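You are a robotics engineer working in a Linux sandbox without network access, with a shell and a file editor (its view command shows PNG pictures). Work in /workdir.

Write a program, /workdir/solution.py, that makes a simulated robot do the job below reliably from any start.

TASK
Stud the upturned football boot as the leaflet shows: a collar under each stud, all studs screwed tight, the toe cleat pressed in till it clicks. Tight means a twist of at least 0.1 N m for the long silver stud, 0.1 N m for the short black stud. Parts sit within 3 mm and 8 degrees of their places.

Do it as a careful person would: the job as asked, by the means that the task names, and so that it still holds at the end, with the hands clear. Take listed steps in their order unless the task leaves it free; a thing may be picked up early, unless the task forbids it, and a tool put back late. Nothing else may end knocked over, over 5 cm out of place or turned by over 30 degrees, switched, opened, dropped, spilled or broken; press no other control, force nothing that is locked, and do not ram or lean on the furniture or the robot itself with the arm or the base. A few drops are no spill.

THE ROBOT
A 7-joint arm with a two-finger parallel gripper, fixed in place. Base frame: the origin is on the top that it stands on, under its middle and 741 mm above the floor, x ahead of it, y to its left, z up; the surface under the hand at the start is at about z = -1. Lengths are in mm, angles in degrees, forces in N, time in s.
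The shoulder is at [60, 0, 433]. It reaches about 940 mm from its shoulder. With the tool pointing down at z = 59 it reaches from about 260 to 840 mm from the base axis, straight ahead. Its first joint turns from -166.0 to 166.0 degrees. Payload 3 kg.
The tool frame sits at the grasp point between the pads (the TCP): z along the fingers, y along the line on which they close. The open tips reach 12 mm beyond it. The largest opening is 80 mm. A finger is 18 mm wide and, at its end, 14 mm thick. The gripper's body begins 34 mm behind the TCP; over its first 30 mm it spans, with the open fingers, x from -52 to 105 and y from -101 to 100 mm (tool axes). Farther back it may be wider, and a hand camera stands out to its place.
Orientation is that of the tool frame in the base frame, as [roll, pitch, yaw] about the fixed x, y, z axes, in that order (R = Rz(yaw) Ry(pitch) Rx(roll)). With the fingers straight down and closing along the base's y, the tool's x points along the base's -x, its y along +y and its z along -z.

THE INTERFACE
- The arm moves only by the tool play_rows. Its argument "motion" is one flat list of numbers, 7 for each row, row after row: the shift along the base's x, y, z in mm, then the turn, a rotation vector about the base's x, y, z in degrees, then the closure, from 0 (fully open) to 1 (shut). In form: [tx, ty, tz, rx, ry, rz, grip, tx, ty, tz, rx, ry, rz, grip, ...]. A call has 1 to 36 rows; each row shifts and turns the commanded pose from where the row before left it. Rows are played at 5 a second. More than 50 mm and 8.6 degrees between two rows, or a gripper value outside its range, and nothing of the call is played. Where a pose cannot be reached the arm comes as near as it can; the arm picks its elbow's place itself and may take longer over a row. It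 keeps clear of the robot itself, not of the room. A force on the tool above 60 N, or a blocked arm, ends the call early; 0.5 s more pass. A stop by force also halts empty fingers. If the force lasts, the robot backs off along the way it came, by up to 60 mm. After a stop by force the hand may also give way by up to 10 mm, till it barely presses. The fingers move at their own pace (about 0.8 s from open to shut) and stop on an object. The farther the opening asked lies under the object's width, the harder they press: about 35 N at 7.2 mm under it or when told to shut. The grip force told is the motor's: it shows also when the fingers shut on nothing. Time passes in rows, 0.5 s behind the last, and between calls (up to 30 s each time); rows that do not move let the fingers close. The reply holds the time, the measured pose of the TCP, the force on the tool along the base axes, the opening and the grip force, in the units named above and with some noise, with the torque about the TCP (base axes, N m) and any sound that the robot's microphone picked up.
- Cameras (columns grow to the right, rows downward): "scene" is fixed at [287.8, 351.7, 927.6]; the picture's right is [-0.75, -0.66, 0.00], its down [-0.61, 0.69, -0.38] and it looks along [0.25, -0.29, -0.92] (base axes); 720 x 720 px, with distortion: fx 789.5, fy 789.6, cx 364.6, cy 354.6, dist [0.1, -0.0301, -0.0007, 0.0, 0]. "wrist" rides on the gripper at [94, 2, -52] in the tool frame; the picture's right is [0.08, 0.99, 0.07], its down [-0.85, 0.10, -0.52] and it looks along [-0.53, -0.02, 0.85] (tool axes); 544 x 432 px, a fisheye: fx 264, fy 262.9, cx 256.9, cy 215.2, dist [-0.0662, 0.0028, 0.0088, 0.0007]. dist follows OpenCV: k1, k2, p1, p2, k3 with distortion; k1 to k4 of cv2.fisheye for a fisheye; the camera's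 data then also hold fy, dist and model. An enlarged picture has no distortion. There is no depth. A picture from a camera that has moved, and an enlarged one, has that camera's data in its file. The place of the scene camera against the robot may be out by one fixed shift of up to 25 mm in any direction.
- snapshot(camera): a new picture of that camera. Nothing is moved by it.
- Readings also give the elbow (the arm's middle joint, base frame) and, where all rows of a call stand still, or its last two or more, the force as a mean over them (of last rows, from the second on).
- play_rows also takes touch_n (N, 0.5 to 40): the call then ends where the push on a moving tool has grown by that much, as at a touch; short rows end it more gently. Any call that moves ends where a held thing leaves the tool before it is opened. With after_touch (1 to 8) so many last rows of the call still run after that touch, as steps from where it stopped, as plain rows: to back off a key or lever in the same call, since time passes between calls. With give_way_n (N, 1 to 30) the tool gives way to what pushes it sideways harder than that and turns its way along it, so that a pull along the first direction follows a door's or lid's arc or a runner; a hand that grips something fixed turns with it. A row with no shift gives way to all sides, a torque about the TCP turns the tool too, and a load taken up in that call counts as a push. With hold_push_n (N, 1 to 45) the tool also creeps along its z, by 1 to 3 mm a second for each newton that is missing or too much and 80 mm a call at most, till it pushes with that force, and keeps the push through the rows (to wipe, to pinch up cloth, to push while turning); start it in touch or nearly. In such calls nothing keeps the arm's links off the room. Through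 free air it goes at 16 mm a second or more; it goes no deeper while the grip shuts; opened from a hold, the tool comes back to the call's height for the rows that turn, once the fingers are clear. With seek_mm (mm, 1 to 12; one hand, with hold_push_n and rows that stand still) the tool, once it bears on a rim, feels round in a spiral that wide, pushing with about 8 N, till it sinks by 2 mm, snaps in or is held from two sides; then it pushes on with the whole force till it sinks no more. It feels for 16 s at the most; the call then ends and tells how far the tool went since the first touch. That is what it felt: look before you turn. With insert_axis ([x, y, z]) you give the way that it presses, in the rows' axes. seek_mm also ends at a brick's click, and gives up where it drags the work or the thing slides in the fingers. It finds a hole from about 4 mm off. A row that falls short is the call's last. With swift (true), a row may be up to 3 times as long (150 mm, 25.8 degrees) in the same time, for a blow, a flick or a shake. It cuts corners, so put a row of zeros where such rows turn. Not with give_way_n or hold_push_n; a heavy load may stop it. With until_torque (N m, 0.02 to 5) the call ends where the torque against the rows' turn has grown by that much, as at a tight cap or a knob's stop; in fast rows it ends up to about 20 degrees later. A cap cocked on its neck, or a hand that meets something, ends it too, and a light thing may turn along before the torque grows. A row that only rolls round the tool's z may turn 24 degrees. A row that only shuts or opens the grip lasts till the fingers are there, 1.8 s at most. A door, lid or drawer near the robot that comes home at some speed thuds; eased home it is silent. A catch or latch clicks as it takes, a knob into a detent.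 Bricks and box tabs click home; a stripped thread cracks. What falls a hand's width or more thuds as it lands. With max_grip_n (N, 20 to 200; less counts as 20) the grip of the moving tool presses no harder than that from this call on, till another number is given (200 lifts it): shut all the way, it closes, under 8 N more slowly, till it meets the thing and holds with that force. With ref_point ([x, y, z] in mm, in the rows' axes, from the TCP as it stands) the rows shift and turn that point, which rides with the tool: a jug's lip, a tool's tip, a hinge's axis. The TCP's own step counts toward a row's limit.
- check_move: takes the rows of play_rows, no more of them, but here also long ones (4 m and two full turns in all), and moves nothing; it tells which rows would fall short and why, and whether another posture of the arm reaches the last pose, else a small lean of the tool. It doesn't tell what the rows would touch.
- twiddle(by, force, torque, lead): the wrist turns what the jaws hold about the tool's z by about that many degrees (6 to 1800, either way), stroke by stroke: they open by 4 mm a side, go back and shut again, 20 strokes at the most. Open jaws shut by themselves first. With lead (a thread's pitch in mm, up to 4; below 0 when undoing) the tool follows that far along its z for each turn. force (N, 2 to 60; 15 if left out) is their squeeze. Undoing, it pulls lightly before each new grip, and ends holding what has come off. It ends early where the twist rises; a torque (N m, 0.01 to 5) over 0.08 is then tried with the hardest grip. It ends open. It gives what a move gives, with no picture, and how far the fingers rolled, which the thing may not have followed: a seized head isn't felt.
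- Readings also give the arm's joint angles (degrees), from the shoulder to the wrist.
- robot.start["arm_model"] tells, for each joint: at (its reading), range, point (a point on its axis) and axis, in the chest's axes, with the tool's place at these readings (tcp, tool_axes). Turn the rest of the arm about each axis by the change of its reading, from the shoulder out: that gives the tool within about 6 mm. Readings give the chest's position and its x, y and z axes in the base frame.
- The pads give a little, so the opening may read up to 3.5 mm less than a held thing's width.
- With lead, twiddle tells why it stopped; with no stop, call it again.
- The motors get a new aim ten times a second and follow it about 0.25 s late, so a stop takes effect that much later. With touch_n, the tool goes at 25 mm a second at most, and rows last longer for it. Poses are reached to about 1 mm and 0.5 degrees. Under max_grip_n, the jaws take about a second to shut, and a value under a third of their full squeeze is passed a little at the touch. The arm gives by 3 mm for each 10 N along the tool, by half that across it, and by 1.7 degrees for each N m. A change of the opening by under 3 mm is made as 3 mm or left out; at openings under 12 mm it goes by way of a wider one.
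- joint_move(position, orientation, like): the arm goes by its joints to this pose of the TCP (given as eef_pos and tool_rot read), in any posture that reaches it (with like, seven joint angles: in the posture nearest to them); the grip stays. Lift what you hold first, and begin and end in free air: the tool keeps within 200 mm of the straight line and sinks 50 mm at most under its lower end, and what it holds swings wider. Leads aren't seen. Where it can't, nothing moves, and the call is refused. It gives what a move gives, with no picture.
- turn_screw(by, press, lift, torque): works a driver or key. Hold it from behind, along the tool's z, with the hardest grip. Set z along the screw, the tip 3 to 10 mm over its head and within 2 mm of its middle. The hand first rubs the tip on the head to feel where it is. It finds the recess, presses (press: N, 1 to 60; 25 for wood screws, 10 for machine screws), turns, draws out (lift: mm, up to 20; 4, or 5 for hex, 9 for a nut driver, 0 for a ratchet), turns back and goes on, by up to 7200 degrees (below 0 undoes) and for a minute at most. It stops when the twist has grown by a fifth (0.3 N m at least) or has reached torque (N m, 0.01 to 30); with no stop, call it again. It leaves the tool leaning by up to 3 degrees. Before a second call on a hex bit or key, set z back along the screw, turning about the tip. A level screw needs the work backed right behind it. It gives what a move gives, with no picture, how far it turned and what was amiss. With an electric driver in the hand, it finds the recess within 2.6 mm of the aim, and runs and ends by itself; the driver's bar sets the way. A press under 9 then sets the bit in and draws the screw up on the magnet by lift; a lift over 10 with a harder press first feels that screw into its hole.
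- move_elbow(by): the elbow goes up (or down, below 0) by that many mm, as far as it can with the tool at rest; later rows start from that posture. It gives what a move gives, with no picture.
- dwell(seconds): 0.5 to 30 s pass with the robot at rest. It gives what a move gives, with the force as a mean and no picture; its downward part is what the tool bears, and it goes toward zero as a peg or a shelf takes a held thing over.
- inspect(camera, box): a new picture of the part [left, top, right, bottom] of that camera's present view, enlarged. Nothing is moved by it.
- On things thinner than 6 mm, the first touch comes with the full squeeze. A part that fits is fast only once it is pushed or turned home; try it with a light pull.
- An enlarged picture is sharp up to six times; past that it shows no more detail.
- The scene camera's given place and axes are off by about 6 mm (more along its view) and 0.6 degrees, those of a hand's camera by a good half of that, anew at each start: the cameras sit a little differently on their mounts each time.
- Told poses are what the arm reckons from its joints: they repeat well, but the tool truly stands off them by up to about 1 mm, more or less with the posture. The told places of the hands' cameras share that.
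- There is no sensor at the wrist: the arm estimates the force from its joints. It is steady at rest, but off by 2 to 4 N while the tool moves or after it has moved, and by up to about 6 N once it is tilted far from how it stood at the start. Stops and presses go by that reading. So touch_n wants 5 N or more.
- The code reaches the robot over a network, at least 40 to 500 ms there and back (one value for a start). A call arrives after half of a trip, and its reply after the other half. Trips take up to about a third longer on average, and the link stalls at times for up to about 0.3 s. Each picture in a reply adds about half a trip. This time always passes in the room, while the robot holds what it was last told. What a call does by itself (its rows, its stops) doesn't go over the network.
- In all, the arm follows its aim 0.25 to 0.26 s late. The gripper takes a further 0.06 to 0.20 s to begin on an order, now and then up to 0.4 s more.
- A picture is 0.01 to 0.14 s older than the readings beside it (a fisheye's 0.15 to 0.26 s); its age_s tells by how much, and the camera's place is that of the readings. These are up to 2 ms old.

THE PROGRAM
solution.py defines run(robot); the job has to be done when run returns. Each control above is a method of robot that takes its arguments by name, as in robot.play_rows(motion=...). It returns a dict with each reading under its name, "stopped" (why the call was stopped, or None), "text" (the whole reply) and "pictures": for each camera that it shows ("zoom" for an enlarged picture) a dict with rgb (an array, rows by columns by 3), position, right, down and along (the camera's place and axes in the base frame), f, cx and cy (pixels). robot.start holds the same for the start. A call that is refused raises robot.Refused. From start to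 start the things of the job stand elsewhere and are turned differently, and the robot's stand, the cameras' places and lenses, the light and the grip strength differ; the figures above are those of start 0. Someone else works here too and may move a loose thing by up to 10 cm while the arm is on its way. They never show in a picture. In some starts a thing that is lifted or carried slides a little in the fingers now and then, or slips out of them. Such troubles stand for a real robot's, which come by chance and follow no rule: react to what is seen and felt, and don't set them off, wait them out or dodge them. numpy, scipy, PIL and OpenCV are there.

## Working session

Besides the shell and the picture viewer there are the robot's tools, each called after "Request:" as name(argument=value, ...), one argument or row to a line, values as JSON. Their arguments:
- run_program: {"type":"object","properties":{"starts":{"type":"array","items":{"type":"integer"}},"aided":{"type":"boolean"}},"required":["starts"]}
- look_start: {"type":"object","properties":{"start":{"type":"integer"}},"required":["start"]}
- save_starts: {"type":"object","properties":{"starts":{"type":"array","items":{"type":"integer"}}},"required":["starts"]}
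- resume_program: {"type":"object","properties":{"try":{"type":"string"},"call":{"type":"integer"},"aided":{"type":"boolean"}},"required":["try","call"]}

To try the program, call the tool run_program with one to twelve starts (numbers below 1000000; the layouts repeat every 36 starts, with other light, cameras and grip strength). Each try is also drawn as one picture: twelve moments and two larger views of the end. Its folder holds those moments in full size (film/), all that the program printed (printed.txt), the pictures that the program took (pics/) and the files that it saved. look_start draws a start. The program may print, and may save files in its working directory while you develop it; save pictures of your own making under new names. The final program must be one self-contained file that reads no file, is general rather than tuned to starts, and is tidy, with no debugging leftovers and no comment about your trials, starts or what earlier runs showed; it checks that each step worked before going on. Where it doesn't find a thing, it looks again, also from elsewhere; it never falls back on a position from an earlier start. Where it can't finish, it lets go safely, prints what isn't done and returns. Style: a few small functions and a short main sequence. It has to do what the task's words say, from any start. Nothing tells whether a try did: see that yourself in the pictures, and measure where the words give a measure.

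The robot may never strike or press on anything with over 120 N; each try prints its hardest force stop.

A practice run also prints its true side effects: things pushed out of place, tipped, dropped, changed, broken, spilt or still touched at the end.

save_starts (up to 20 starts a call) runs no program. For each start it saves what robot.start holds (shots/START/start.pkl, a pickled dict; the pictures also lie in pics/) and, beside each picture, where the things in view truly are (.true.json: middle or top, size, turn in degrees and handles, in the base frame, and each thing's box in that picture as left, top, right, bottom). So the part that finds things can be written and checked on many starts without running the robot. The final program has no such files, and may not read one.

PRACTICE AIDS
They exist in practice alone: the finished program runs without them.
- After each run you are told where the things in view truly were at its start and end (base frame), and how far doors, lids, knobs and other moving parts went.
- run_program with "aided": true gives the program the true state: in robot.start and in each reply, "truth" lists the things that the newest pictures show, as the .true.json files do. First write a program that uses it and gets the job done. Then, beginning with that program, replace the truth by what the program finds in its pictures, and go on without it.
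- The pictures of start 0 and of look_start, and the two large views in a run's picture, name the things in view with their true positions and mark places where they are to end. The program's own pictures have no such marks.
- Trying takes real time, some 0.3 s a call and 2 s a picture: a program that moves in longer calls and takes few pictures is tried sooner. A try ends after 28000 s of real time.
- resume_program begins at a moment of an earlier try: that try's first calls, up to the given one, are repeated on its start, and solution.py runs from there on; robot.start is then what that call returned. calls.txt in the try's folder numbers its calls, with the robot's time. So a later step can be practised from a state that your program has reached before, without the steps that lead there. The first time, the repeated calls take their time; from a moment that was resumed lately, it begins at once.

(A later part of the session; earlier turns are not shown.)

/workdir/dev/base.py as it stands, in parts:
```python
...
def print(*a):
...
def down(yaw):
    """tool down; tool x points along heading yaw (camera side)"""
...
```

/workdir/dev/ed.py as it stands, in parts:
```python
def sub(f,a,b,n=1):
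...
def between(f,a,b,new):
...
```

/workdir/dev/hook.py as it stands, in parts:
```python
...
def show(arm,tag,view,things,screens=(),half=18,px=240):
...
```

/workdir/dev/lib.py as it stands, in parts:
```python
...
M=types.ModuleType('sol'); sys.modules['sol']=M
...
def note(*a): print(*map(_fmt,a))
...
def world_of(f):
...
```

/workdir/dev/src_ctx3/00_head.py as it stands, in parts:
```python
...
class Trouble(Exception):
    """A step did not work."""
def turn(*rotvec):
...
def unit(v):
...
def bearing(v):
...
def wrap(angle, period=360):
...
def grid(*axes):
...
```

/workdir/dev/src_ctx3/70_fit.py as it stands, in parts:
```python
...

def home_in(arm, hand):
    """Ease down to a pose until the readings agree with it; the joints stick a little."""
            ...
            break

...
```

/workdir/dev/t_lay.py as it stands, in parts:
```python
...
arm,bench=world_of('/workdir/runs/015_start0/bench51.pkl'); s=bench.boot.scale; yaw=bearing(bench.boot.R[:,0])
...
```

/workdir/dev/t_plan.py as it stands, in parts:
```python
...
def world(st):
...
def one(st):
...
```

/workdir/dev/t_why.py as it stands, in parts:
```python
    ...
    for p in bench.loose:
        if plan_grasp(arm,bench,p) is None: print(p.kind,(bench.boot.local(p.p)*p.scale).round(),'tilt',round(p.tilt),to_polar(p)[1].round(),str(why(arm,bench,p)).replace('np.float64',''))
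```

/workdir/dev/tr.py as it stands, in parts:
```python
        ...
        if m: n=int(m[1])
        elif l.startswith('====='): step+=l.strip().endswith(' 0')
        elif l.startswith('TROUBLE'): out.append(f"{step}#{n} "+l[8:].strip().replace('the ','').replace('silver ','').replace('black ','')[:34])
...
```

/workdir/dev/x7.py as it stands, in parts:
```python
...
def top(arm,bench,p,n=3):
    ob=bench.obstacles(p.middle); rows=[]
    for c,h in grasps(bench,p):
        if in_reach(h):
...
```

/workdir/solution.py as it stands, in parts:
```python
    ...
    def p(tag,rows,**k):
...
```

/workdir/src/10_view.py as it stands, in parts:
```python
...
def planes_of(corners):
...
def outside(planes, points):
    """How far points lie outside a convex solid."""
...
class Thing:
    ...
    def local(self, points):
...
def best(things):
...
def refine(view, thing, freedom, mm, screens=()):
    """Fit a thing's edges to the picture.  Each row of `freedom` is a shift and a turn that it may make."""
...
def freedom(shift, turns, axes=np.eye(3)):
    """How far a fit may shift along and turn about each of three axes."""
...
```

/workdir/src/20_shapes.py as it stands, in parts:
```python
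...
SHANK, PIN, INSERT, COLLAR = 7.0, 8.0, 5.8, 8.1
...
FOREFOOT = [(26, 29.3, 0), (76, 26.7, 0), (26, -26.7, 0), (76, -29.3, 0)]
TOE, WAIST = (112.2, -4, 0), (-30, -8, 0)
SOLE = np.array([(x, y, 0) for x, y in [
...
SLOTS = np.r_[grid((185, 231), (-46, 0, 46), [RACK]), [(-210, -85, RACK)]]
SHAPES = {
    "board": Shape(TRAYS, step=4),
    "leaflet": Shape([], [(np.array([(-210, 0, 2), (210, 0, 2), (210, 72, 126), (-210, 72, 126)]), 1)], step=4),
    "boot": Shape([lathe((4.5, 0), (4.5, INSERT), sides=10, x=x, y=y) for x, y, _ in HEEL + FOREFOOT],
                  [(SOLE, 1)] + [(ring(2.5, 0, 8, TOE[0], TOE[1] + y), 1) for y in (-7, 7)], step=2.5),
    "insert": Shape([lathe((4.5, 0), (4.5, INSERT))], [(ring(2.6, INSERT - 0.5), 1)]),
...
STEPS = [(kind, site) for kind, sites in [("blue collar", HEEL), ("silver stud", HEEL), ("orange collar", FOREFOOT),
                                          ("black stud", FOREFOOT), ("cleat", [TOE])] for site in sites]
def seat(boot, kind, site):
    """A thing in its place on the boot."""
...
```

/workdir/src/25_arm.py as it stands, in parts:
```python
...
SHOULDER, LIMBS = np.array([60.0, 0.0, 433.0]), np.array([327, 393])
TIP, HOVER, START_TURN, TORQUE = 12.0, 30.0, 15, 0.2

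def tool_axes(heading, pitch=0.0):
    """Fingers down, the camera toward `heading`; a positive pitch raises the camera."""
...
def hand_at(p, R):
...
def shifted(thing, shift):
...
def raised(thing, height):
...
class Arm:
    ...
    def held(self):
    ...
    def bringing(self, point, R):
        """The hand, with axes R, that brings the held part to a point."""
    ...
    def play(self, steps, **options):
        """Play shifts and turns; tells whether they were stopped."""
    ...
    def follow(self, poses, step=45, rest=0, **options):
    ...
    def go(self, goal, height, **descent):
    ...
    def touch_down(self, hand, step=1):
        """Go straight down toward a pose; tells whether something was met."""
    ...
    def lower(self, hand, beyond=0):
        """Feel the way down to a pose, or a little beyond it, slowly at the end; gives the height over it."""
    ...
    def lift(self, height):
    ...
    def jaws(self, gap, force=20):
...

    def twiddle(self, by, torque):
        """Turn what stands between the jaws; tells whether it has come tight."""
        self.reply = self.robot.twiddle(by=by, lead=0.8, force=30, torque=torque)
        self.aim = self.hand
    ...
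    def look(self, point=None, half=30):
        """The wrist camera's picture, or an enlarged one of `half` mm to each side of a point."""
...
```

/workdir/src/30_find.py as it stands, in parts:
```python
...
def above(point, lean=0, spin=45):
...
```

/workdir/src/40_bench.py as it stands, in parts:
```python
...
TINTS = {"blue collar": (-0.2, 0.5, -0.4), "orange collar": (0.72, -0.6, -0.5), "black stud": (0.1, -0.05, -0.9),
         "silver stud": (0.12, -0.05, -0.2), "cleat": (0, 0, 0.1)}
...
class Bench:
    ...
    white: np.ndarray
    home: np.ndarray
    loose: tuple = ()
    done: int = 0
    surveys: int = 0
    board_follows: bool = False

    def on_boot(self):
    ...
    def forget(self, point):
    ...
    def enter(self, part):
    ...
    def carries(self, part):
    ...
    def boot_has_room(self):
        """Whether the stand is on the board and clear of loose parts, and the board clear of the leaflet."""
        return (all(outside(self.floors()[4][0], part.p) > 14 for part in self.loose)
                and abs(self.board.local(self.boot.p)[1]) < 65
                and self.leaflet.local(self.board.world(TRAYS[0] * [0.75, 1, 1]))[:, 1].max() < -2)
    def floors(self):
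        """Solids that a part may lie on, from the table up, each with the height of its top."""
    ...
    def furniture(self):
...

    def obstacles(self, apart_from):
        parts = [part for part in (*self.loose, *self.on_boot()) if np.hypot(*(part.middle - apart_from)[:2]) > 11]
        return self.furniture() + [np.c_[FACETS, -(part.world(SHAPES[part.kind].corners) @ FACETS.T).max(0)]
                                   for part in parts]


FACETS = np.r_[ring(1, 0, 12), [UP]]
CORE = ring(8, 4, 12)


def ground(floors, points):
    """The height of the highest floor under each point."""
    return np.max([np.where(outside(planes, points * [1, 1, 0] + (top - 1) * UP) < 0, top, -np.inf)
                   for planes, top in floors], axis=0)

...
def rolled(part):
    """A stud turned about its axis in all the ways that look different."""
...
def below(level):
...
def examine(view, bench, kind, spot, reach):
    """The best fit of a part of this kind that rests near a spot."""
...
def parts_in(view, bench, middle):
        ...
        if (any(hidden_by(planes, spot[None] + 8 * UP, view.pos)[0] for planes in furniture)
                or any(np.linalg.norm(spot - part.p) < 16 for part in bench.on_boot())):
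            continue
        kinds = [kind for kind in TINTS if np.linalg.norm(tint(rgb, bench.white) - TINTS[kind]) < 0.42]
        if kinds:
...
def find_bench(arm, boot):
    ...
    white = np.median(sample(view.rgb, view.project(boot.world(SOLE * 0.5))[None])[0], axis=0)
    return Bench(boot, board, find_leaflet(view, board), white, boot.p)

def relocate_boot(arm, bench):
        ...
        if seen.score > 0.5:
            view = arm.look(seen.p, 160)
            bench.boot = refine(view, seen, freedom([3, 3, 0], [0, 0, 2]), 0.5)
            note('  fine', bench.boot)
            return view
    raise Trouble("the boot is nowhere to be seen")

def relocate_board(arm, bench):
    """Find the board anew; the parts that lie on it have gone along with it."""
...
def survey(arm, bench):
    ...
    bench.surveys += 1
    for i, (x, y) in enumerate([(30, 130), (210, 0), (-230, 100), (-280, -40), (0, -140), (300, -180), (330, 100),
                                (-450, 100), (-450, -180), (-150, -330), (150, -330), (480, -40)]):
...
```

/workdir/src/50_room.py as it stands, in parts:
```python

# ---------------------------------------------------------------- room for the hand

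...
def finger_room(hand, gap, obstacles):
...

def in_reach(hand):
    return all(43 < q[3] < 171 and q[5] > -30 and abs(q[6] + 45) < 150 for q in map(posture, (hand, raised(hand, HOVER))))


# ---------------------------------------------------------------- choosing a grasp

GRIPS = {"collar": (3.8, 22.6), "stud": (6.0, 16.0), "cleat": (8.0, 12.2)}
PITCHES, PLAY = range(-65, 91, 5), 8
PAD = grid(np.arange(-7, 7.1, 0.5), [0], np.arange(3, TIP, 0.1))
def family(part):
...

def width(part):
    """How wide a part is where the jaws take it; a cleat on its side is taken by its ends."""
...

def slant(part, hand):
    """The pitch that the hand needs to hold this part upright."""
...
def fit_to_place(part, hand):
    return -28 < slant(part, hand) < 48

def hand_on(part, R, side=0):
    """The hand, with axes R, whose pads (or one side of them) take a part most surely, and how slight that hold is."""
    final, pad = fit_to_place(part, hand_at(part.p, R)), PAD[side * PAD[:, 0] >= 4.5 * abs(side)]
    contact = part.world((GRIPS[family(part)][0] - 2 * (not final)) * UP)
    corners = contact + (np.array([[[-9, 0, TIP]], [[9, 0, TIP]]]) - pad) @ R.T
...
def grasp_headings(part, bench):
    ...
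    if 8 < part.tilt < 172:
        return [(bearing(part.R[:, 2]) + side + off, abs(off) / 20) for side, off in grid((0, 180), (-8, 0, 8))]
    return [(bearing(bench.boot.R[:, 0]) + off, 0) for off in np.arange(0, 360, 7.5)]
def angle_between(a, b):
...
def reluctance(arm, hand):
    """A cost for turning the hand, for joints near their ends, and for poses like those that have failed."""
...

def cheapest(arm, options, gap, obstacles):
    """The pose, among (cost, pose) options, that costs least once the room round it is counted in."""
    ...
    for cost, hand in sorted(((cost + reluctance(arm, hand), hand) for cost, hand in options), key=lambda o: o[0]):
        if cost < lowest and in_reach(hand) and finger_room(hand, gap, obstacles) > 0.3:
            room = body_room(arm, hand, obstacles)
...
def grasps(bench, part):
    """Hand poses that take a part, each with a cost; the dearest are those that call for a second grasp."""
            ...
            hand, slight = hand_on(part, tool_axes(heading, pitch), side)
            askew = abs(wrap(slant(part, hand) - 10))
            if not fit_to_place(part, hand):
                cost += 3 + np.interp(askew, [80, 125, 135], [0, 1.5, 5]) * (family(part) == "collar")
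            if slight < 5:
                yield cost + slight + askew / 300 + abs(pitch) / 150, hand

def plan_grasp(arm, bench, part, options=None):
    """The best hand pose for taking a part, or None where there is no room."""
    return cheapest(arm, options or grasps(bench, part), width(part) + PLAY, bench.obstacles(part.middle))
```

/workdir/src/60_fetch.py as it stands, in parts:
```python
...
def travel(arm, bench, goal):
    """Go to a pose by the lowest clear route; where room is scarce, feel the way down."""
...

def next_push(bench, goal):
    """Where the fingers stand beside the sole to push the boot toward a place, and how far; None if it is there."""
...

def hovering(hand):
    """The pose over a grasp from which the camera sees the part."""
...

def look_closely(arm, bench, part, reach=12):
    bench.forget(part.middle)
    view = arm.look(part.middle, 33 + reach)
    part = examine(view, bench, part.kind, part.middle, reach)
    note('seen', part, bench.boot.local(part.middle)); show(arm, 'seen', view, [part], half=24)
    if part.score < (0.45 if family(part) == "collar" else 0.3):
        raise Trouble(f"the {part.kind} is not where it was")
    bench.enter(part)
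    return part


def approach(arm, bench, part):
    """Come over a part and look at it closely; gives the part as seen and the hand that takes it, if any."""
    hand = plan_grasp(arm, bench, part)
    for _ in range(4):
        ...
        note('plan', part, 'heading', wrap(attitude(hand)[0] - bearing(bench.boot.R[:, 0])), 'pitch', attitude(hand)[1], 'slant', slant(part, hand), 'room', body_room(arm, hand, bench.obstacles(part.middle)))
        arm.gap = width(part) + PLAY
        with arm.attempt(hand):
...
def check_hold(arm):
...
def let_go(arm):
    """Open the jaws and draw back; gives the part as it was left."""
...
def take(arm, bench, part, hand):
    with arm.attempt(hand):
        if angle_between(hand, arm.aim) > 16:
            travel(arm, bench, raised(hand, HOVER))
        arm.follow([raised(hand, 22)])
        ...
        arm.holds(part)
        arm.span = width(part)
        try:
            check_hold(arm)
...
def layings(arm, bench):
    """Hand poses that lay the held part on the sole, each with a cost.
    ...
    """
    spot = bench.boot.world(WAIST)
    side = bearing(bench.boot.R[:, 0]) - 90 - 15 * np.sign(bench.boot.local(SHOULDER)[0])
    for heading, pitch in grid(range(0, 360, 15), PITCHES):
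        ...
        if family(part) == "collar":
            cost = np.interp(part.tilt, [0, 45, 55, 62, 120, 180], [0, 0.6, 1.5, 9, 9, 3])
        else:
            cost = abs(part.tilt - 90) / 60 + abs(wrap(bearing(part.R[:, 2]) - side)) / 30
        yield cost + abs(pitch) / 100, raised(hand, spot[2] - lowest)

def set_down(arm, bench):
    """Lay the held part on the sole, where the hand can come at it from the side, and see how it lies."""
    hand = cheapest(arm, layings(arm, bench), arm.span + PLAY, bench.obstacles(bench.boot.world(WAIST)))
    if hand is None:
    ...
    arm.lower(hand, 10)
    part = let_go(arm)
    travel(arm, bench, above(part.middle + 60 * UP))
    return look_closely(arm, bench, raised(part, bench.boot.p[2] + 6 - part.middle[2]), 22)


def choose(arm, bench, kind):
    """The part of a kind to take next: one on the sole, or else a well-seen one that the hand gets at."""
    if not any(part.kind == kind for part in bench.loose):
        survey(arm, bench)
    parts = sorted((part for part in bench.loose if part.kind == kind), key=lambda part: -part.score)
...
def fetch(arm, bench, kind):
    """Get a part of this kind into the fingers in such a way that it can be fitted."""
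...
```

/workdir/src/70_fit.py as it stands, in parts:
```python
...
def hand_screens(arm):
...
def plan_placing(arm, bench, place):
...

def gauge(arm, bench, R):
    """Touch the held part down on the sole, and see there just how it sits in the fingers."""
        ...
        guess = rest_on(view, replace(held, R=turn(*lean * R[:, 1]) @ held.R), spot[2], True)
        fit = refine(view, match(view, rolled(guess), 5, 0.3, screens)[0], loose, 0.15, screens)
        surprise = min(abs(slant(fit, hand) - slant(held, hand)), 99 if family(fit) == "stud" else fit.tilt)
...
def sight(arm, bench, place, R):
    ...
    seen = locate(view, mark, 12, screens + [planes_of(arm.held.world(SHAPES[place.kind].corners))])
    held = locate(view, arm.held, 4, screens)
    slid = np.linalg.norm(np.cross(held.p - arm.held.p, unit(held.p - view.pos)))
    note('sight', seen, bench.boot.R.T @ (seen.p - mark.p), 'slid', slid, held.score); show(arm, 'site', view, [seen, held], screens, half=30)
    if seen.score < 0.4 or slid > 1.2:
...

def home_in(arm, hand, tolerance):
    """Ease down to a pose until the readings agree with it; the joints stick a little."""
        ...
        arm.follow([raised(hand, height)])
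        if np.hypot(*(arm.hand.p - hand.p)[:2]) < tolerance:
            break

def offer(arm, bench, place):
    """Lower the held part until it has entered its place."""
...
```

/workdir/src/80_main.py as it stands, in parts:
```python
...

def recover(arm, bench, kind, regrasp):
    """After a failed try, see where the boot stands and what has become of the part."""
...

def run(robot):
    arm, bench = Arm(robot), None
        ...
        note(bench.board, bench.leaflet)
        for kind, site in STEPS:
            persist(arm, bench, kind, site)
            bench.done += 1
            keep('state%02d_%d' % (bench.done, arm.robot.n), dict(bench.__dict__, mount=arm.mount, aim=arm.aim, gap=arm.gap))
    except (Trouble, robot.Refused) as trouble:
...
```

```bash
cd /workdir/dev && cat > e9.py <<'E'
from ed import *
sub('25_arm.py','12.0, 30.0, 15, 0.2','12.0, 30.0, 45, 0.2')
sub('25_arm.py','''    def twiddle(self, by, torque):''','''    def twiddle(self, by):''')
sub('25_arm.py','torque=torque','torque=TORQUE')
sub('50_room.py','>= 4.5 * abs(side)','>= 5.5 * abs(side)')
# bench
sub('40_bench.py','''    board_follows: bool = False
''','''    leeway: float = 0.0
    board_follows: bool = False
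''')
sub('40_bench.py','''    home: np.ndarray
''','''    home: Thing
''')
sub('40_bench.py','white, boot.p)','white, boot)')
between('40_bench.py','    def obstacles(','FACETS = ','''    def obstacles(self, apart_from):
        """Solids to keep clear of, less the leeway: they are drawn generously, and a loose part may be brushed."""
        parts = [part for part in (*self.loose, *self.on_boot()) if np.hypot(*(part.middle - apart_from)[:2]) > 11]
        return ([planes + [0, 0, 0, self.leeway / 3] for planes in self.furniture()]
                + [np.c_[FACETS, self.leeway - (part.world(SHAPES[part.kind].corners) @ FACETS.T).max(0)] for part in parts])

    def moved(self, shift, with_board):
        """The bench as it would be with the boot shifted."""
        along = shift * with_board
        return replace(self, boot=shifted(self.boot, shift), board=shifted(self.board, along),
                       loose=[shifted(part, along * self.carries(part)) for part in self.loose])


''')
sub('40_bench.py','< 16 for part in bench.on_boot())','< 16 for part in bench.on_boot()[6:])')
sub('40_bench.py','- TINTS[kind]) < 0.42]','- TINTS[kind]) < min(0.3 + 0.12 * bench.surveys, 0.7)]')
sub('40_bench.py','(-280, -40), (0, -140),','(-280, -40), (0, -140), (0, 0),')
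# pushing
between('60_fetch.py','def next_push(','def hovering(','''def pusher(arm, bench, point, way, heading):
    """A hand that stands with both fingers beside a point, ready to push it along a way; None if there is no room."""
    across = unit(np.cross(UP, point - SHOULDER))
    options = [((abs(lean) + abs(pitch)) / 10, hand_at(point - 22 * way, turn(*lean * across) @ tool_axes(heading + side, pitch)))
               for lean, pitch, side in grid((0, 9, 18), (0, 15, -15), (0, 180))]
    return cheapest(arm, options, 44, bench.obstacles(point))


def push(arm, bench, hand, way, far):
    arm.gap = 44
    travel(arm, bench, raised(hand, 45))
    if arm.lower(hand) > 5:
        raise Trouble("the fingers do not get down to push")
    arm.follow([shifted(hand, (far + 13) * way)], step=3, touch_n=35)
    arm.follow([shifted(arm.aim, -8 * way)])
    bench.boot = shifted(bench.boot, far * way)
    relocate_boot(arm, bench)
    relocate_board(arm, bench)


def boot_push(arm, bench, goal):
    """The next push on the edge of the sole that slides the boot toward a place, if there is one."""
    for x, y, facing, most in (0, 43.5, 97, 60), (0, -42.4, -100, 30), (125, 0, 13, 45), (-125.5, 0, 180, 45):
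        edge = bench.boot.world([x, y, 0])
        way = unit(bench.boot.p - edge)
        far = min((goal - bench.boot.p) @ way, most)
        hand = far > 7 and pusher(arm, bench, edge, way, bearing(bench.boot.R[:, 0]) + facing)
        if hand:
            return hand, way, far
    return None


def board_push(arm, bench, shift):
    """The push on the cleat's block that shifts the whole board, if there is one."""
    edge = bench.board.world(SLOTS[-1] + [15, 0, 0]) + 2 * UP
    hand = pusher(arm, bench, edge, unit(shift), bearing(bench.board.R[:, 0]))
    return hand and (hand, unit(shift), np.linalg.norm(shift))


def make_room(arm, bench, part):
    """Slide the boot, or else the board, a little way so that the hand gets at a part; or else do with less room."""
    options = list(grasps(bench, part))
    places = bench.home.p + grid((-40, -20, 0, 15), (-70, -55, -42, -28, 0, 25, 42), [0]) @ bench.home.R.T
    shifts = sorted(places - bench.boot.p, key=lambda shift: np.abs(shift @ bench.boot.R) @ [2, 1, 0])
    pull = bench.home.p + 36 * bench.home.R @ unit(SLOTS[-1] * [1, 1, 0]) - bench.board.p
    for shift in [*shifts, pull]:
        with_board = shift is pull or bench.board_follows
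        moved, along = bench.moved(shift, with_board), shift * with_board * bench.carries(part)
        if (np.linalg.norm(shift) > 10 and moved.boot_has_room()
                and plan_grasp(arm, moved, shifted(part, along), [(c, shifted(hand, along)) for c, hand in options])):
            plan = board_push(arm, bench, shift) if shift is pull else boot_push(arm, bench, moved.boot.p)
            if plan:
                note('make_room', shift @ bench.boot.R, with_board)
                return push(arm, bench, *plan)
    if bench.leeway:
        bench.forget(part.middle)
        raise Trouble(f"there is no room to take the {part.kind}")
    note('make_room leeway')
    bench.leeway = 6.0


''')
between('60_fetch.py','def look_closely(','def approach(','''def look_closely(arm, bench, part, reach=12):
    bench.forget(part.middle)
    view = arm.look(part.middle, 33 + reach)
    kinds = ("silver stud", "black stud") if family(part) == "stud" else [part.kind]
    seen = best(examine(view, bench, kind, part.middle, reach) for kind in kinds)
    note('seen', seen, bench.boot.local(seen.middle)); show(arm, 'seen', view, [seen], half=24)
    if seen.score > 0.48:
        bench.enter(seen)
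        if seen.kind == part.kind:
            return seen
    raise Trouble(f"the {part.kind} is not where it was")


''')
sub('60_fetch.py','''    spot = bench.boot.world(WAIST)
    side =''','''    spot = bench.boot.world(LEDGE)
    side =''')
sub('20_shapes.py','TOE, WAIST = (112.2, -4, 0), (-30, -8, 0)','TOE, WAIST, LEDGE = (112.2, -4, 0), (-30, -8, 0), (-32, -15, 0)')
between('60_fetch.py','''    part = let_go(arm)
    travel(arm, bench, above(part.middle + 60''','def choose(','''    part = let_go(arm)
    for spin in (45, -45, 135):
        travel(arm, bench, above(part.middle + 60 * UP, 0, spin))
        with contextlib.suppress(Trouble):
            return look_closely(arm, bench, raised(part, bench.boot.p[2] + 6 - part.middle[2]), 22)
    raise Trouble(f"the {part.kind} has not stayed on the sole")


''')
# fitting
sub('70_fit.py','rolled(guess), 5, 0.3','rolled(guess), 9, 0.3')
between('70_fit.py','def offer(','','''def thread_catches(arm):
    """Give the held stud a first turn under a light push, and try with a light pull whether it stays."""
    pushed = arm.hand.p[2] - 2
    arm.play([[0, 0, -1, 0, 0, 0]] * 2 + [[0, 0, 0, 0, 0, -START_TURN / 9]] * 9 + [[0] * 6] * 2,
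             ref_point=(arm.held.p - arm.hand.p).tolist())
    level = arm.hand.p[2]
    arm.play([[0, 0, (level + 1.5 - pushed) / 3, 0, 0, 0]] * 3 + [[0] * 6] * 2)
    arm.aim = arm.hand
    note('catch', level - pushed, arm.hand.p[2] - level)
    return arm.hand.p[2] - level < 0.45


def offer(arm, bench, place):
    """Lower the held part until it has entered its place."""
    heading = plan_placing(arm, bench, place)
    rim = place.scale * {"collar": INSERT, "stud": COLLAR + SHANK, "cleat": PIN}[family(place)]
    with arm.attempt(arm.bringing(place.p, tool_axes(heading, slant(arm.held, arm.hand)))):
        looking = tool_axes(heading, max(0, slant(arm.held, arm.hand)))
        gauge(arm, bench, looking)
        middle = sight(arm, bench, place, looking)
        R = tool_axes(heading, slant(arm.held, arm.hand))
        arm.follow([arm.bringing(middle + 32 * UP, R)], step=20)
        for offset in (0, 0.8, -0.8):
            spot = middle + turn(0, 0, heading) @ [offset, 0, 0]
            home_in(arm, arm.bringing(spot + (rim + 1.4) * UP, R))
            check_hold(arm)
            before = (arm.held.p - middle) @ turn(0, 0, heading)
            arm.touch_down(arm.bringing(spot - 2 * UP, R))
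            note('offer', place.kind, offset, 'before', before, 'after', (arm.held.p - middle) @ turn(0, 0, heading), 'sunk', rim - (arm.held.p - middle)[2])
            check_hold(arm)
            if thread_catches(arm) if family(place) == "stud" else arm.held.p[2] - middle[2] < rim - 3:
                return
        raise Trouble(f"the {place.kind} does not go in")


def misplacement(arm, bench, place):
    """How far from its place a part is seen to be; a stud is measured from its collar."""
    view, screens = arm.look(place.middle, 32), hand_screens(arm)
    if family(place) == "stud":
        collar = replace(place, kind="blue collar", p=place.world(-COLLAR * UP))
        shift = locate(view, collar, 6, screens + [planes_of(place.world(SHAPES[place.kind].corners))]).p - collar.p
        place, bench.boot = shifted(place, shift), shifted(bench.boot, shift)
    part = locate(view, place, 8, screens + below(place.p[2]))
    note('misplacement', part, apart(view, part, place)); show(arm, 'done', view, [part], screens + below(place.p[2]))
    return apart(view, part, place) if part.score > 0.45 else np.inf


def check_flat(arm, bench, place):
    if misplacement(arm, bench, place) > 2.5:
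        raise Trouble(f"the {place.kind} does not lie flat")


def screw_in(arm, bench, place):
    """Turn a stud stroke by stroke until it is down and has twice in a row withstood the torque."""
    for spin in (0, 0, 0, 0, 60, -60):
        hand = above(place.p + (TIP + 3.2) * UP, 0, spin)
        arm.gap = width(place) + PLAY
        arm.go(raised(hand, 20), 0)
        arm.lower(hand)
        arm.jaws(0)
        if arm.opening < 8:
            break
        tight = arm.twiddle(950) and arm.twiddle(60)
        arm.gap = width(place) + PLAY
        arm.lift(HOVER)
        if tight and misplacement(arm, bench, place) < 1.3:
            return
    raise Trouble(f"the {place.kind} does not come tight")


def press_in(arm, bench, place):
    """Press on the cleat with shut fingers until it has clicked and is felt to be down."""
    hand = above(place.world(12 * UP) + TIP * UP)
    for force in (25, 35, 45):
        arm.gap = 0
        arm.go(raised(hand, 20), 0)
        if arm.lower(hand, 5) < -3:
            break
        arm.follow([], rest=12, hold_push_n=force)
        arm.aim, height = arm.hand, arm.hand.p[2] - hand.p[2]
        arm.lift(HOVER)
        arm.aim = arm.hand
        note('pressed', height, arm.sounds)
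        if abs(height) < 2 and ("snap" in arm.sounds or "click" in arm.sounds):
            return
    raise Trouble("the cleat does not click")
''')
sub('70_fit.py','''def home_in(arm, hand, tolerance):''','''def home_in(arm, hand):''')
sub('70_fit.py','< tolerance:','< 0.35:')
sub('70_fit.py','''    slid = np.linalg.norm(np.cross(held.p - arm.held.p, unit(held.p - view.pos)))
''','''    slid = apart(view, held, arm.held)
''')
sub('70_fit.py','held = locate(view, arm.held, 4, screens)','held = locate(view, arm.held, 7, screens)')
sub('70_fit.py','def gauge(','''def apart(view, a, b):
    """The distance between two things across the line of sight."""
    return np.linalg.norm(np.cross(a.p - b.p, unit(a.p - view.pos)))


def gauge(''')
between('80_main.py','def recover(','def run(','''def recover(arm, bench, regrasp):
    """After a failed try, see where the boot stands and whether the part is still held."""
    if arm.load and arm.opening < 3:
        arm.load, bench.loose = None, []
    relocate_boot(arm, bench)
    if arm.load and regrasp:
        set_down(arm, bench)


def persist(step, tries, arm, bench):
    """Try a step for the part that is due until it works."""
    for attempt in range(tries):
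        try:
            note('=====', step.__name__, *STEPS[bench.done], attempt)
            if attempt:
                recover(arm, bench, regrasp=attempt % 3 == 0)
            return step(arm, bench, seat(bench.boot, *STEPS[bench.done]))
        except Trouble as trouble:
            note('TROUBLE', trouble)
            last = trouble
    raise last


def fit_part(arm, bench, place):
    if arm.load is None:
        fetch(arm, bench, place.kind)
    offer(arm, bench, seat(bench.boot, *STEPS[bench.done]))
    let_go(arm)
    persist({"collar": check_flat, "stud": screw_in, "cleat": press_in}[family(place)], 2, arm, bench)


def clear_away(arm, bench):
    """Put down what is still held, slide the boot back if it is far from its place, and take the hand away."""
    with contextlib.suppress(Trouble):
        if arm.load and arm.opening > 3:
            set_down(arm, bench)
    for _ in range(5):
        with contextlib.suppress(Trouble):
            plan = np.linalg.norm(bench.boot.p - bench.home.p) > 40 and boot_push(arm, bench, bench.home.p)
            if not plan:
                return travel(arm, bench, above(bench.boot.p + 200 * UP))
            push(arm, bench, *plan)


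''')
sub('80_main.py','''        for kind, site in STEPS:
            persist(arm, bench, kind, site)
            bench.done += 1
''','''        while bench.done < len(STEPS):
            persist(fit_part, 10, arm, bench)
            bench.done, bench.leeway = bench.done + 1, 0
''')
sub('40_bench.py','''            view = arm.look(seen.p, 160)
            bench.boot = refine(view, seen, freedom([3, 3, 0], [0, 0, 2]), 0.5)
            note('  fine', bench.boot)
            return view
''','''            bench.boot = refine(arm.look(seen.p, 160), seen, freedom([3, 3, 0], [0, 0, 2]), 0.5)
            return
''')
sub('60_fetch.py','''def push(arm, bench, hand, way, far):
    arm.gap = 44''','''def push(arm, bench, hand, way, far):
    arm.gap = 44 if hand.p[2] > bench.boot.p[2] - 20 else 16''')
E
python3 e9.py; sed -i "s/step+=l.strip().endswith(' 0')/step+=l.strip().endswith(' 0') and 'fit_part' in l/" tr.py; cat t_plan.py | head -40; cat t_lay.py
```

```text
from truth import *
import time
def world(st):
    T=truth(st); B=frame(T); r=Rb(); r.start=pickle.load(open(f'/workdir/shots/{st}/start.pkl','rb')); arm=Arm(r)
    if st==7: B=kept('/workdir/runs/013_start7/survey.pkl')['boot']
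    l=things(T,'leaflet'); yaw=bearing(B.R[:,0])
    if l:
        l=l[0]; R=turn(0,0,yaw+wrap(l['yaw']-yaw,90)); L=Thing('leaflet',np.r_[l['centre'][:2],l['foot_top_z'][0]]-R@[0,96.5,0],R,1.)
    else: L=Thing('leaflet',B.world([0,0,TABLE])+B.R@[0,165,0],B.R,1.)
    bench=Bench(B,B,L,None,B.p); P=[]
    for t in T:
        if t['name'].endswith(('stud','collar','cleat')):
            w=t['name'].split(); kind='cleat' if w[-1]=='cleat' else (w[0] if w[-1]=='collar' else w[1])+' '+w[-1]
            c=np.array(t['centre']); c[2]=ground(bench.floors(),c[None])[0]
            P.append(Thing(kind,c,turn(0,0,t['yaw']+90*(kind=='cleat')),B.scale))
    bench.loose=tuple(P); return arm,bench
def desc(arm,bench,p,h):
    return f"h{wrap(bearing(h.R[:,0])-bearing(bench.boot.R[:,0])):.0f} p{slant(p,h):.0f} r{body_room(arm,h,bench.obstacles(p.middle)):.0f}"
def one(st):
    arm,bench=world(st); out=[]; t0=time.time()
    for p in bench.loose:
        h=plan_grasp(arm,bench,p); loc=((p.p-bench.boot.p)@bench.boot.R)[:2].round().astype(int)
        if h is None:
            az,r=to_polar(p)[:2]
            o=f"{p.kind[:3]}{loc}"
            for d in sorted(grid((-45,-20,0,20),(-55,-40,-20,0,20,40),[0]),key=np.linalg.norm)[1:]:
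                b=replace(bench,boot=replace(bench.boot,p=bench.boot.p+bench.boot.R@d)); h=plan_grasp(arm,b,p)
                if h: o+=f" {d[:2].astype(int)} "+desc(arm,b,p,h); break
            else: o+=f" NONE r{r:.0f} az{wrap(az-bearing(bench.boot.R[:,0])):.0f} leaf{bench.leaflet.local(p.p)[:2].round()}"
            if h is None or np.linalg.norm(d)>21: out.append(o)
    return f"{st} {time.time()-t0:.0f}s: "+'; '.join(out) if out else ''
if __name__=='__main__':
    from multiprocessing import Pool
    print('\n'.join(filter(None,Pool(2).map(one,[int(a) for a in sys.argv[1:]] or range(36),1))))
from lib import *
import time
arm,bench=world_of('/workdir/runs/015_start0/bench51.pkl'); s=bench.boot.scale; yaw=bearing(bench.boot.R[:,0])
def d(h,p): return f"h{wrap(attitude(h)[0]-yaw):.0f} p{attitude(h)[1]:.0f} slant {slant(p,h):.0f} room {body_room(arm,h,bench.obstacles(p.middle)):.0f} pad {h.local(p.world(GRIPS[family(p)][0]*UP)).round(1)}"
for kind,tilt,done in(('silver stud',90,3),('black stud',90,8),('black stud',55,11),('orange collar',180,7),('blue collar',180,0),('cleat',90,12),('orange collar',52,7)):
    bench.done=done; t0=time.time()
    p=Thing(kind,bench.board.world([-100,-200,0]),turn(0,0,yaw+30)@turn(tilt,0,0),s); p=raised(p,bench.floors()[0][1]-foot(p))
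    for i in range(4):
        h=plan_grasp(arm,bench,p); print(kind,'tilt',round(p.tilt),'take',d(h,p))
        arm.reply=dict(arm.reply,eef_pos=h.p,tool_rot=Rotation.from_matrix(h.R).as_euler('xyz',True)); arm.aim=h; arm.holds(p)
        if fit_to_place(p,h): plan_placing(arm,bench,seat(bench.boot,*STEPS[done])); break
        h=cheapest(arm,layings(arm,bench),jaw_gap(p),bench.obstacles(bench.boot.world(WAIST)))
        arm.reply=dict(arm.reply,eef_pos=h.p,tool_rot=Rotation.from_matrix(h.R).as_euler('xyz',True)); arm.aim=h; p=arm.held
        print('   lay',d(h,p),'tilt',round(p.tilt),'drop',(foot(p,True)-bench.boot.p[2]).round(1))
        t=(0 if p.tilt<70 else 180) if 'collar' in kind else 90
        p=replace(p,R=turn(0,0,bearing(p.R[:,2])+90)@turn(t,0,0)); p=raised(p,bench.boot.p[2]-foot(p))
    print('  cpu',round(time.time()-t0,1),arm.robot.n)
```

```bash
cd /workdir/dev && cat > e9.py <<'E'
from ed import *
sub('60_fetch.py','arm.gap = 44 if hand.p[2] > bench.boot.p[2] - 20 else 16','arm.gap = PUSH_GAP')
sub('60_fetch.py','options, 44, bench','options, PUSH_GAP, bench')
sub('50_room.py','PITCHES, PLAY = range(-65, 91, 5), 8','PITCHES, PLAY, PUSH_GAP = range(-65, 91, 5), 8, 30')
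E
python3 e9.py; sed -i 's/jaw_gap(p)/width(p)+PLAY/; s#015_start0/bench51#020_start9/bench51#' t_lay.py; sed -i 's/^    return arm,Bench(\(.*\))$/    b=Bench(\1)\n    if not isinstance(b.home,Thing): b.home=replace(b.boot,p=b.home)\n    return arm,b/' lib.py; OMP_NUM_THREADS=1 python3 t_lay.py; cat > x8.py <<'E'
from lib import *
import time
M.push=lambda arm,bench,hand,way,far: note('PUSH',bench.boot.local(hand.p),hand.tilt,way@bench.boot.R,far)
for f,k in ((glob.glob('/workdir/runs/020_start22/state03*')[0],'silver stud'),('/workdir/runs/020_start7/bench53.pkl','silver stud'),('/workdir/runs/020_start20/bench57.pkl','blue collar')):
    arm,bench=world_of(f)
    for p in list(bench.loose):
        if p.kind==k:
            t=time.time(); bench.leeway=0
            h=plan_grasp(arm,bench,p)
            if not h: make_room(arm,bench,p)
            print(bool(h),bool(plan_grasp(arm,bench,p)),time.time()-t)
E
OMP_NUM_THREADS=1 python3 x8.py
```

```text
silver stud tilt 90 take h-60 p0 slant 90 room 27 pad [ 1.9 -0.   5.9]
   lay h-75 p0 slant 90 room 24 pad [1.9 0.  5.9] tilt 90 drop 0.0
silver stud tilt 90 take h-75 p-60 slant 30 room 6 pad [ 3.   0.  10.1]
placing -75.00 30.00 0.37
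  cpu 1.0 3
black stud tilt 90 take h-60 p0 slant 90 room 27 pad [ 1.9 -0.   5.9]
   lay h-75 p0 slant 90 room 24 pad [1.9 0.  5.9] tilt 90 drop 0.0
black stud tilt 90 take h-75 p-60 slant 30 room 5 pad [ 3.   0.  10.1]
placing -75.00 30.00 0.37
  cpu 1.2 5
black stud tilt 55 take h-60 p-20 slant 35 room 18 pad [-2.  -0.   7.5]
placing -105.00 35.00 10.35
  cpu 0.5 8
orange collar tilt 180 take h-60 p-15 slant 165 room 22 pad [ 1.   0.  10.8]
   lay h-60 p-15 slant 165 room 22 pad [ 1.   0.  10.8] tilt 180 drop 0.0
orange collar tilt 180 take h-60 p-45 slant 135 room 6 pad [ 6.3  0.  10.1]
   lay h-60 p-45 slant 135 room 6 pad [ 6.3  0.  10.1] tilt 180 drop -0.0
orange collar tilt 180 take h-60 p-45 slant 135 room 6 pad [ 6.3  0.  10.1]
   lay h-60 p-45 slant 135 room 6 pad [ 6.3  0.  10.1] tilt 180 drop 0.0
orange collar tilt 180 take h-60 p-45 slant 135 room 6 pad [ 6.3  0.  10.1]
   lay h-60 p-45 slant 135 room 6 pad [ 6.3  0.  10.1] tilt 180 drop 0.0
  cpu 9.0 17
blue collar tilt 180 take h-60 p0 slant 180 room 27 pad [0.  0.  8.8]
   lay h-60 p0 slant 180 room 27 pad [0.  0.  8.8] tilt 180 drop 0.0
blue collar tilt 180 take h-60 p-45 slant 135 room 6 pad [ 6.3  0.  10.1]
   lay h-60 p-45 slant 135 room 6 pad [ 6.3  0.  10.1] tilt 180 drop 0.0
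blue collar tilt 180 take h-60 p-45 slant 135 room 6 pad [ 6.3  0.  10.1]
   lay h-60 p-45 slant 135 room 6 pad [ 6.3  0.  10.1] tilt 180 drop 0.0
blue collar tilt 180 take h-60 p-45 slant 135 room 6 pad [ 6.3  0.  10.1]
   lay h-60 p-45 slant 135 room 6 pad [ 6.3  0.  10.1] tilt 180 drop 0.0
  cpu 8.5 24
cleat tilt 90 take h-60 p0 slant 90 room 27 pad [1.9 0.  7.1]
   lay h-75 p0 slant 90 room 24 pad [1.9 0.  7.1] tilt 90 drop 0.0
cleat tilt 90 take h-83 p-65 slant 25 room 8 pad [ 4.5 -0.  10.8]
placing -180.00 25.00 0.40
  cpu 0.8 26
orange collar tilt 52 take h-60 p-20 slant 32 room 22 pad [-6.  -0.  10.6]
placing -60.00 32.00 0.34
  cpu 0.5 30
make_room leeway
False False 8.186170816421509
make_room leeway
False False 5.48485803604126
make_room [-40.   0.   0.] False
PUSH [145.36   0.     0.  ] 162.00 [-1. -0.  0.] 40.00
False False 6.258245944976807
True True 0.31707024574279785
True True 0.5407669544219971
```

```bash
cd /workdir/dev && cat > e9.py <<'E'
from ed import *
between('50_room.py','def in_reach(','# ------','''def in_reach(hand):
    """A first judgement of the joints' ranges; the last joint of a leaning hand is left to the arm's own check."""
    spin = 150 if hand.tilt > 160 else 175
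    return all(43 < q[3] < 171 and q[5] > -30 and abs(q[6] + 45) < spin for q in map(posture, (hand, raised(hand, HOVER))))


''')
sub('50_room.py','np.interp(askew, [80, 125, 135], [0, 1.5, 5])','np.interp(abs(slant(part, hand)), [90, 120, 150], [0, 1, 5])')
sub('60_fetch.py','[0, 45, 55, 62, 120, 180], [0, 0.6, 1.5, 9, 9, 3]','[0, 45, 60, 66, 120, 180], [0, 0.5, 1.5, 9, 9, 4]')
E
python3 e9.py; sed -i 's/^for kind,tilt,done in(.*):$/for kind,tilt,done in(("orange collar",180,7),("blue collar",180,0)):/; s#world_of(.[^)]*)#world_of(sys.argv[1])#' t_lay.py; for f in 020_start9/bench51 020_start7/bench53 $(cd ../runs; ls 020_start3/bench* | head -1 | sed s/.pkl//); do OMP_NUM_THREADS=1 python3 t_lay.py /workdir/runs/$f.pkl | cut -c1-90; done; cat > x9.py <<'E'
from x7 import *
arm,bench=world_of(glob.glob('/workdir/runs/020_start22/state03*')[0])
p=bench.loose[0]
pull = bench.home.p + 36 * bench.home.R @ unit(SLOTS[-1] * [1, 1, 0]) - bench.board.p
m=bench.moved(pull,True); print(pull@bench.boot.R,bench.home.local(bench.board.p),bench.home.local(bench.boot.p),m.boot_has_room(),top(arm,m,m.loose[0]),board_push(arm,bench,pull) is not None)
print([outside(m.floors()[4][0], part.p) for part in m.loose], m.leaflet.local(m.board.world(TRAYS[0] * [0.75, 1, 1]))[:, 1].max())
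arm,bench=world_of('/workdir/runs/020_start7/bench53.pkl'); p=bench.loose[0]
h=hand_on(p,tool_axes(bearing(p.R[:,2]),15))[0]; print([round(finger_room(h,width(p)+8,[o]),1) for o in bench.obstacles(p.middle)][:14],bench.board.local(p.middle))
E
OMP_NUM_THREADS=1 python3 x9.py | sed 's/np.float64//g'
```

```text
orange collar tilt 180 take h-180 p40 slant -140 room 8 pad [-5.7 -0.  10.5]
   lay h-105 p40 slant -140 room 8 pad [-5.7 -0.  10.5] tilt 180 drop -0.0
orange collar tilt 180 take h98 p60 slant -120 room 13 pad [-6.6 -0.   9.6]
   lay h-75 p-65 slant -120 room 7 pad [-6.6 -0.   9.6] tilt 55 drop 4.9
orange collar tilt 0 take h-75 p0 slant 0 room 24 pad [0.  0.  9.3]
placing -75.00 -0.00 0.00
  cpu 6.1 5
blue collar tilt 180 take h-75 p0 slant 180 room 27 pad [0.  0.  8.8]
   lay h-75 p0 slant 180 room 27 pad [0.  0.  8.8] tilt 180 drop 0.0
blue collar tilt 180 take h98 p60 slant -120 room 13 pad [-6.6 -0.   9.6]
   lay h-75 p-65 slant -120 room 7 pad [-6.6 -0.   9.6] tilt 55 drop 4.9
blue collar tilt 0 take h-75 p0 slant 0 room 27 pad [0.  0.  9.3]
placing -75.00 -0.00 0.00
  cpu 5.2 10
orange collar tilt 180 take h-45 p40 slant -140 room 8 pad [-4.9 -0.  10.5]
   lay h90 p40 slant -140 room 19 pad [-4.9 -0.  10.5] tilt 180 drop 0.0
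orange collar tilt 180 take h75 p65 slant -115 room 8 pad [-6.5  0.   8.4]
   lay h-105 p-55 slant -115 room 5 pad [-6.5  0.   8.4] tilt 60 drop 2.6
orange collar tilt 0 take h-82 p0 slant 0 room 21 pad [0.  0.  8.8]
placing -90.00 -0.00 10.26
  cpu 5.7 7
blue collar tilt 180 take h-45 p40 slant -140 room 8 pad [-4.9 -0.  10.5]
   lay h60 p40 slant -140 room 15 pad [-4.9  0.  10.5] tilt 180 drop 0.0
blue collar tilt 180 take h68 p65 slant -115 room 8 pad [-6.5  0.   8.4]
   lay h-105 p-55 slant -115 room 5 pad [-6.5  0.   8.4] tilt 60 drop 2.6
blue collar tilt 0 take h-82 p0 slant 0 room 27 pad [0.  0.  8.8]
placing -75.00 -0.00 0.26
  cpu 5.1 14
orange collar tilt 180 take h-180 p40 slant -140 room 8 pad [-5.8  0.  10.3]
   lay h-105 p40 slant -140 room 8 pad [-5.8  0.  10.3] tilt 180 drop 0.0
orange collar tilt 180 take h98 p60 slant -120 room 13 pad [-6.7 -0.   9.2]
   lay h-75 p-65 slant -120 room 6 pad [-6.7 -0.   9.2] tilt 55 drop 4.7
orange collar tilt 0 take h-75 p0 slant 0 room 23 pad [0.  0.  9.1]
placing -75.00 -0.00 0.00
  cpu 6.3 6
blue collar tilt 180 take h-75 p0 slant 180 room 28 pad [0.  0.  8.7]
   lay h-75 p0 slant 180 room 24 pad [0.  0.  8.7] tilt 180 drop 0.0
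blue collar tilt 180 take h98 p60 slant -120 room 13 pad [-6.7 -0.   9.2]
   lay h-75 p-65 slant -120 room 6 pad [-6.7 -0.   9.2] tilt 55 drop 4.7
blue collar tilt 0 take h-75 p0 slant 0 room 24 pad [0.  0.  9.1]
placing -75.00 -0.00 0.00
  cpu 5.4 12
[-32.69 -13.1    0.  ] [-0.66 -0.39 -0.  ] [-15.66 -38.92  -0.  ] True ['h7 p20 f0.8 b8.0 o10', 'h60 p20 f0.8 b15.1 o11', 'h52 p20 f0.8 b12.0 o11'] False
[(115.95749436945448), (68.32941287432982), (115.14382584459293), (114.60382221986242), (62.74902565163552), (66.6838072308716), (106.78050036339101), (141.54564441719913), (72.40742824823019), (92.17066131754996)] -48.190316806679846
[(13.8), (0.8), (-5.5), (463.7), (114.9), (126.1), (150.0), (140.4), (121.7), (284.9), (19.4), (3.8), (50.2), (31.9)] [ 273.08   31.34 -103.53]
```

```bash
cd /workdir/dev && cat > e9.py <<'E'
from ed import *
sub('50_room.py','''GRIPS = {"collar": (3.8, 22.6), "stud": (6.0, 16.0), "cleat": (8.0, 12.2)}''','''GRIP_HEIGHT = {"collar": 3.8, "stud": 6.0, "cleat": 8.0}''')
sub('50_room.py','GRIPS[family(part)][0]','GRIP_HEIGHT[family(part)]')
between('50_room.py','def width(','def slant(','''def width(part, hand):
    """How wide a part is between the jaws."""
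    return part.scale * np.ptp(SHAPES[part.kind].corners, axis=0)[np.abs(hand.R[:, 1] @ part.R).argmax()]


''')
sub('50_room.py','return -28 < slant(part, hand) < 48','return -28 < slant(part, hand) < 48 and abs(part.R[:, 2] @ hand.R[:, 1]) < 0.5')
sub('50_room.py','''        return [(bearing(part.R[:, 2]) + side + off, abs(off) / 20) for side, off in grid((0, 180), (-8, 0, 8))]''',
'''        offs = (-8, 0, 8, 90) if abs(part.tilt - 90) < 12 else (-8, 0, 8)
        return [(bearing(part.R[:, 2]) + side + off, abs(off) / 20) for side, off in grid((0, 180), offs)]''')
between('50_room.py','def cheapest(','        if cost < lowest and in_reach','''def cheapest(arm, options, obstacles):
    """The pose, among (cost, pose, opening) options, that costs least once the room round it is counted in."""
    lowest, choice = np.inf, None
    for cost, hand, gap in sorted(((cost + reluctance(arm, hand), hand, gap) for cost, hand, gap in options),
                                  key=lambda option: option[0]):
''')
sub('50_room.py','''            askew = abs(wrap(slant(part, hand) - 10))
''','''            askew = min(abs(slant(part, hand) - 10), 90)
''')
sub('50_room.py','abs(pitch) / 150, hand','abs(pitch) / 150, hand, width(part, hand) + PLAY')
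sub('50_room.py','grasps(bench, part), width(part) + PLAY, bench','grasps(bench, part), bench')
sub('60_fetch.py','tool_axes(heading + side, pitch)))','tool_axes(heading + side, pitch)), PUSH_GAP)')
sub('60_fetch.py','options, PUSH_GAP, bench','options, bench')
sub('60_fetch.py','[(c, shifted(hand, along)) for c, hand in options]','[(c, shifted(hand, along), gap) for c, hand, gap in options]')
sub('60_fetch.py','board_push(arm, bench, shift) if shift is pull else boot_push(arm, bench, moved.boot.p)','''(boot_push(arm, bench, moved.boot.p) if shift is not pull
                    else board_push(arm, bench, shift) or boot_push(arm, bench, bench.home.p))''')
sub('60_fetch.py','arm.gap = width(part) + PLAY','arm.gap = width(part, hand) + PLAY')
sub('60_fetch.py','''        if angle_between(hand, arm.aim) > 16:
''','''        arm.span = width(part, hand)
        arm.gap = arm.span + PLAY
        if angle_between(hand, arm.aim) > 16:
''')
sub('60_fetch.py','''        arm.span = width(part)
''','')
sub('60_fetch.py','raised(hand, spot[2] - lowest)','raised(hand, spot[2] - lowest), arm.span + PLAY')
sub('60_fetch.py','layings(arm, bench), arm.span + PLAY, bench','layings(arm, bench), bench')
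sub('70_fit.py','width(place) + PLAY','16 * place.scale + PLAY',2)
sub('40_bench.py','abs(self.board.local(self.boot.p)[1]) < 65','np.all(np.abs(self.board.local(self.boot.p)[:2] + [15, 0]) < [38, 65])')
E
python3 e9.py; sed -i 's/,width(p)+PLAY,bench/,bench/; s/GRIPS\[family(p)\]\[0\]/GRIP_HEIGHT[family(p)]/' t_lay.py; sed -i 's/for c,h in grasps/for c,h,g in grasps/; s/width(p)+PLAY/g/' x7.py;  sed -i 's/width(p)+PLAY/width(p,h)+PLAY/' lib.py; OMP_NUM_THREADS=1 python3 x8.py; OMP_NUM_THREADS=1 python3 t_lay.py /workdir/runs/020_start9/bench51.pkl | tail -4; cd ..; ./mk.sh; python3 -m pyflakes solution.py 2>&1 | head
```

```text
make_room [-32.69 -13.1    0.  ] True
PUSH [ -0.   -63.55   0.  ] 180.00 [0. 1. 0.] 30
False False 8.790971040725708
True True 0.9910886287689209
True True 1.8129873275756836
True True 0.35573554039001465
True True 0.5433540344238281
   lay h-75 p-65 slant -120 room 7 pad [-6.6 -0.   9.6] tilt 55 drop 4.9
blue collar tilt 0 take h-75 p0 slant 0 room 27 pad [0.  0.  9.3]
placing -75.00 -0.00 0.00
  cpu 5.2 9
1445 solution.py
python3.13: No module named pyflakes
```

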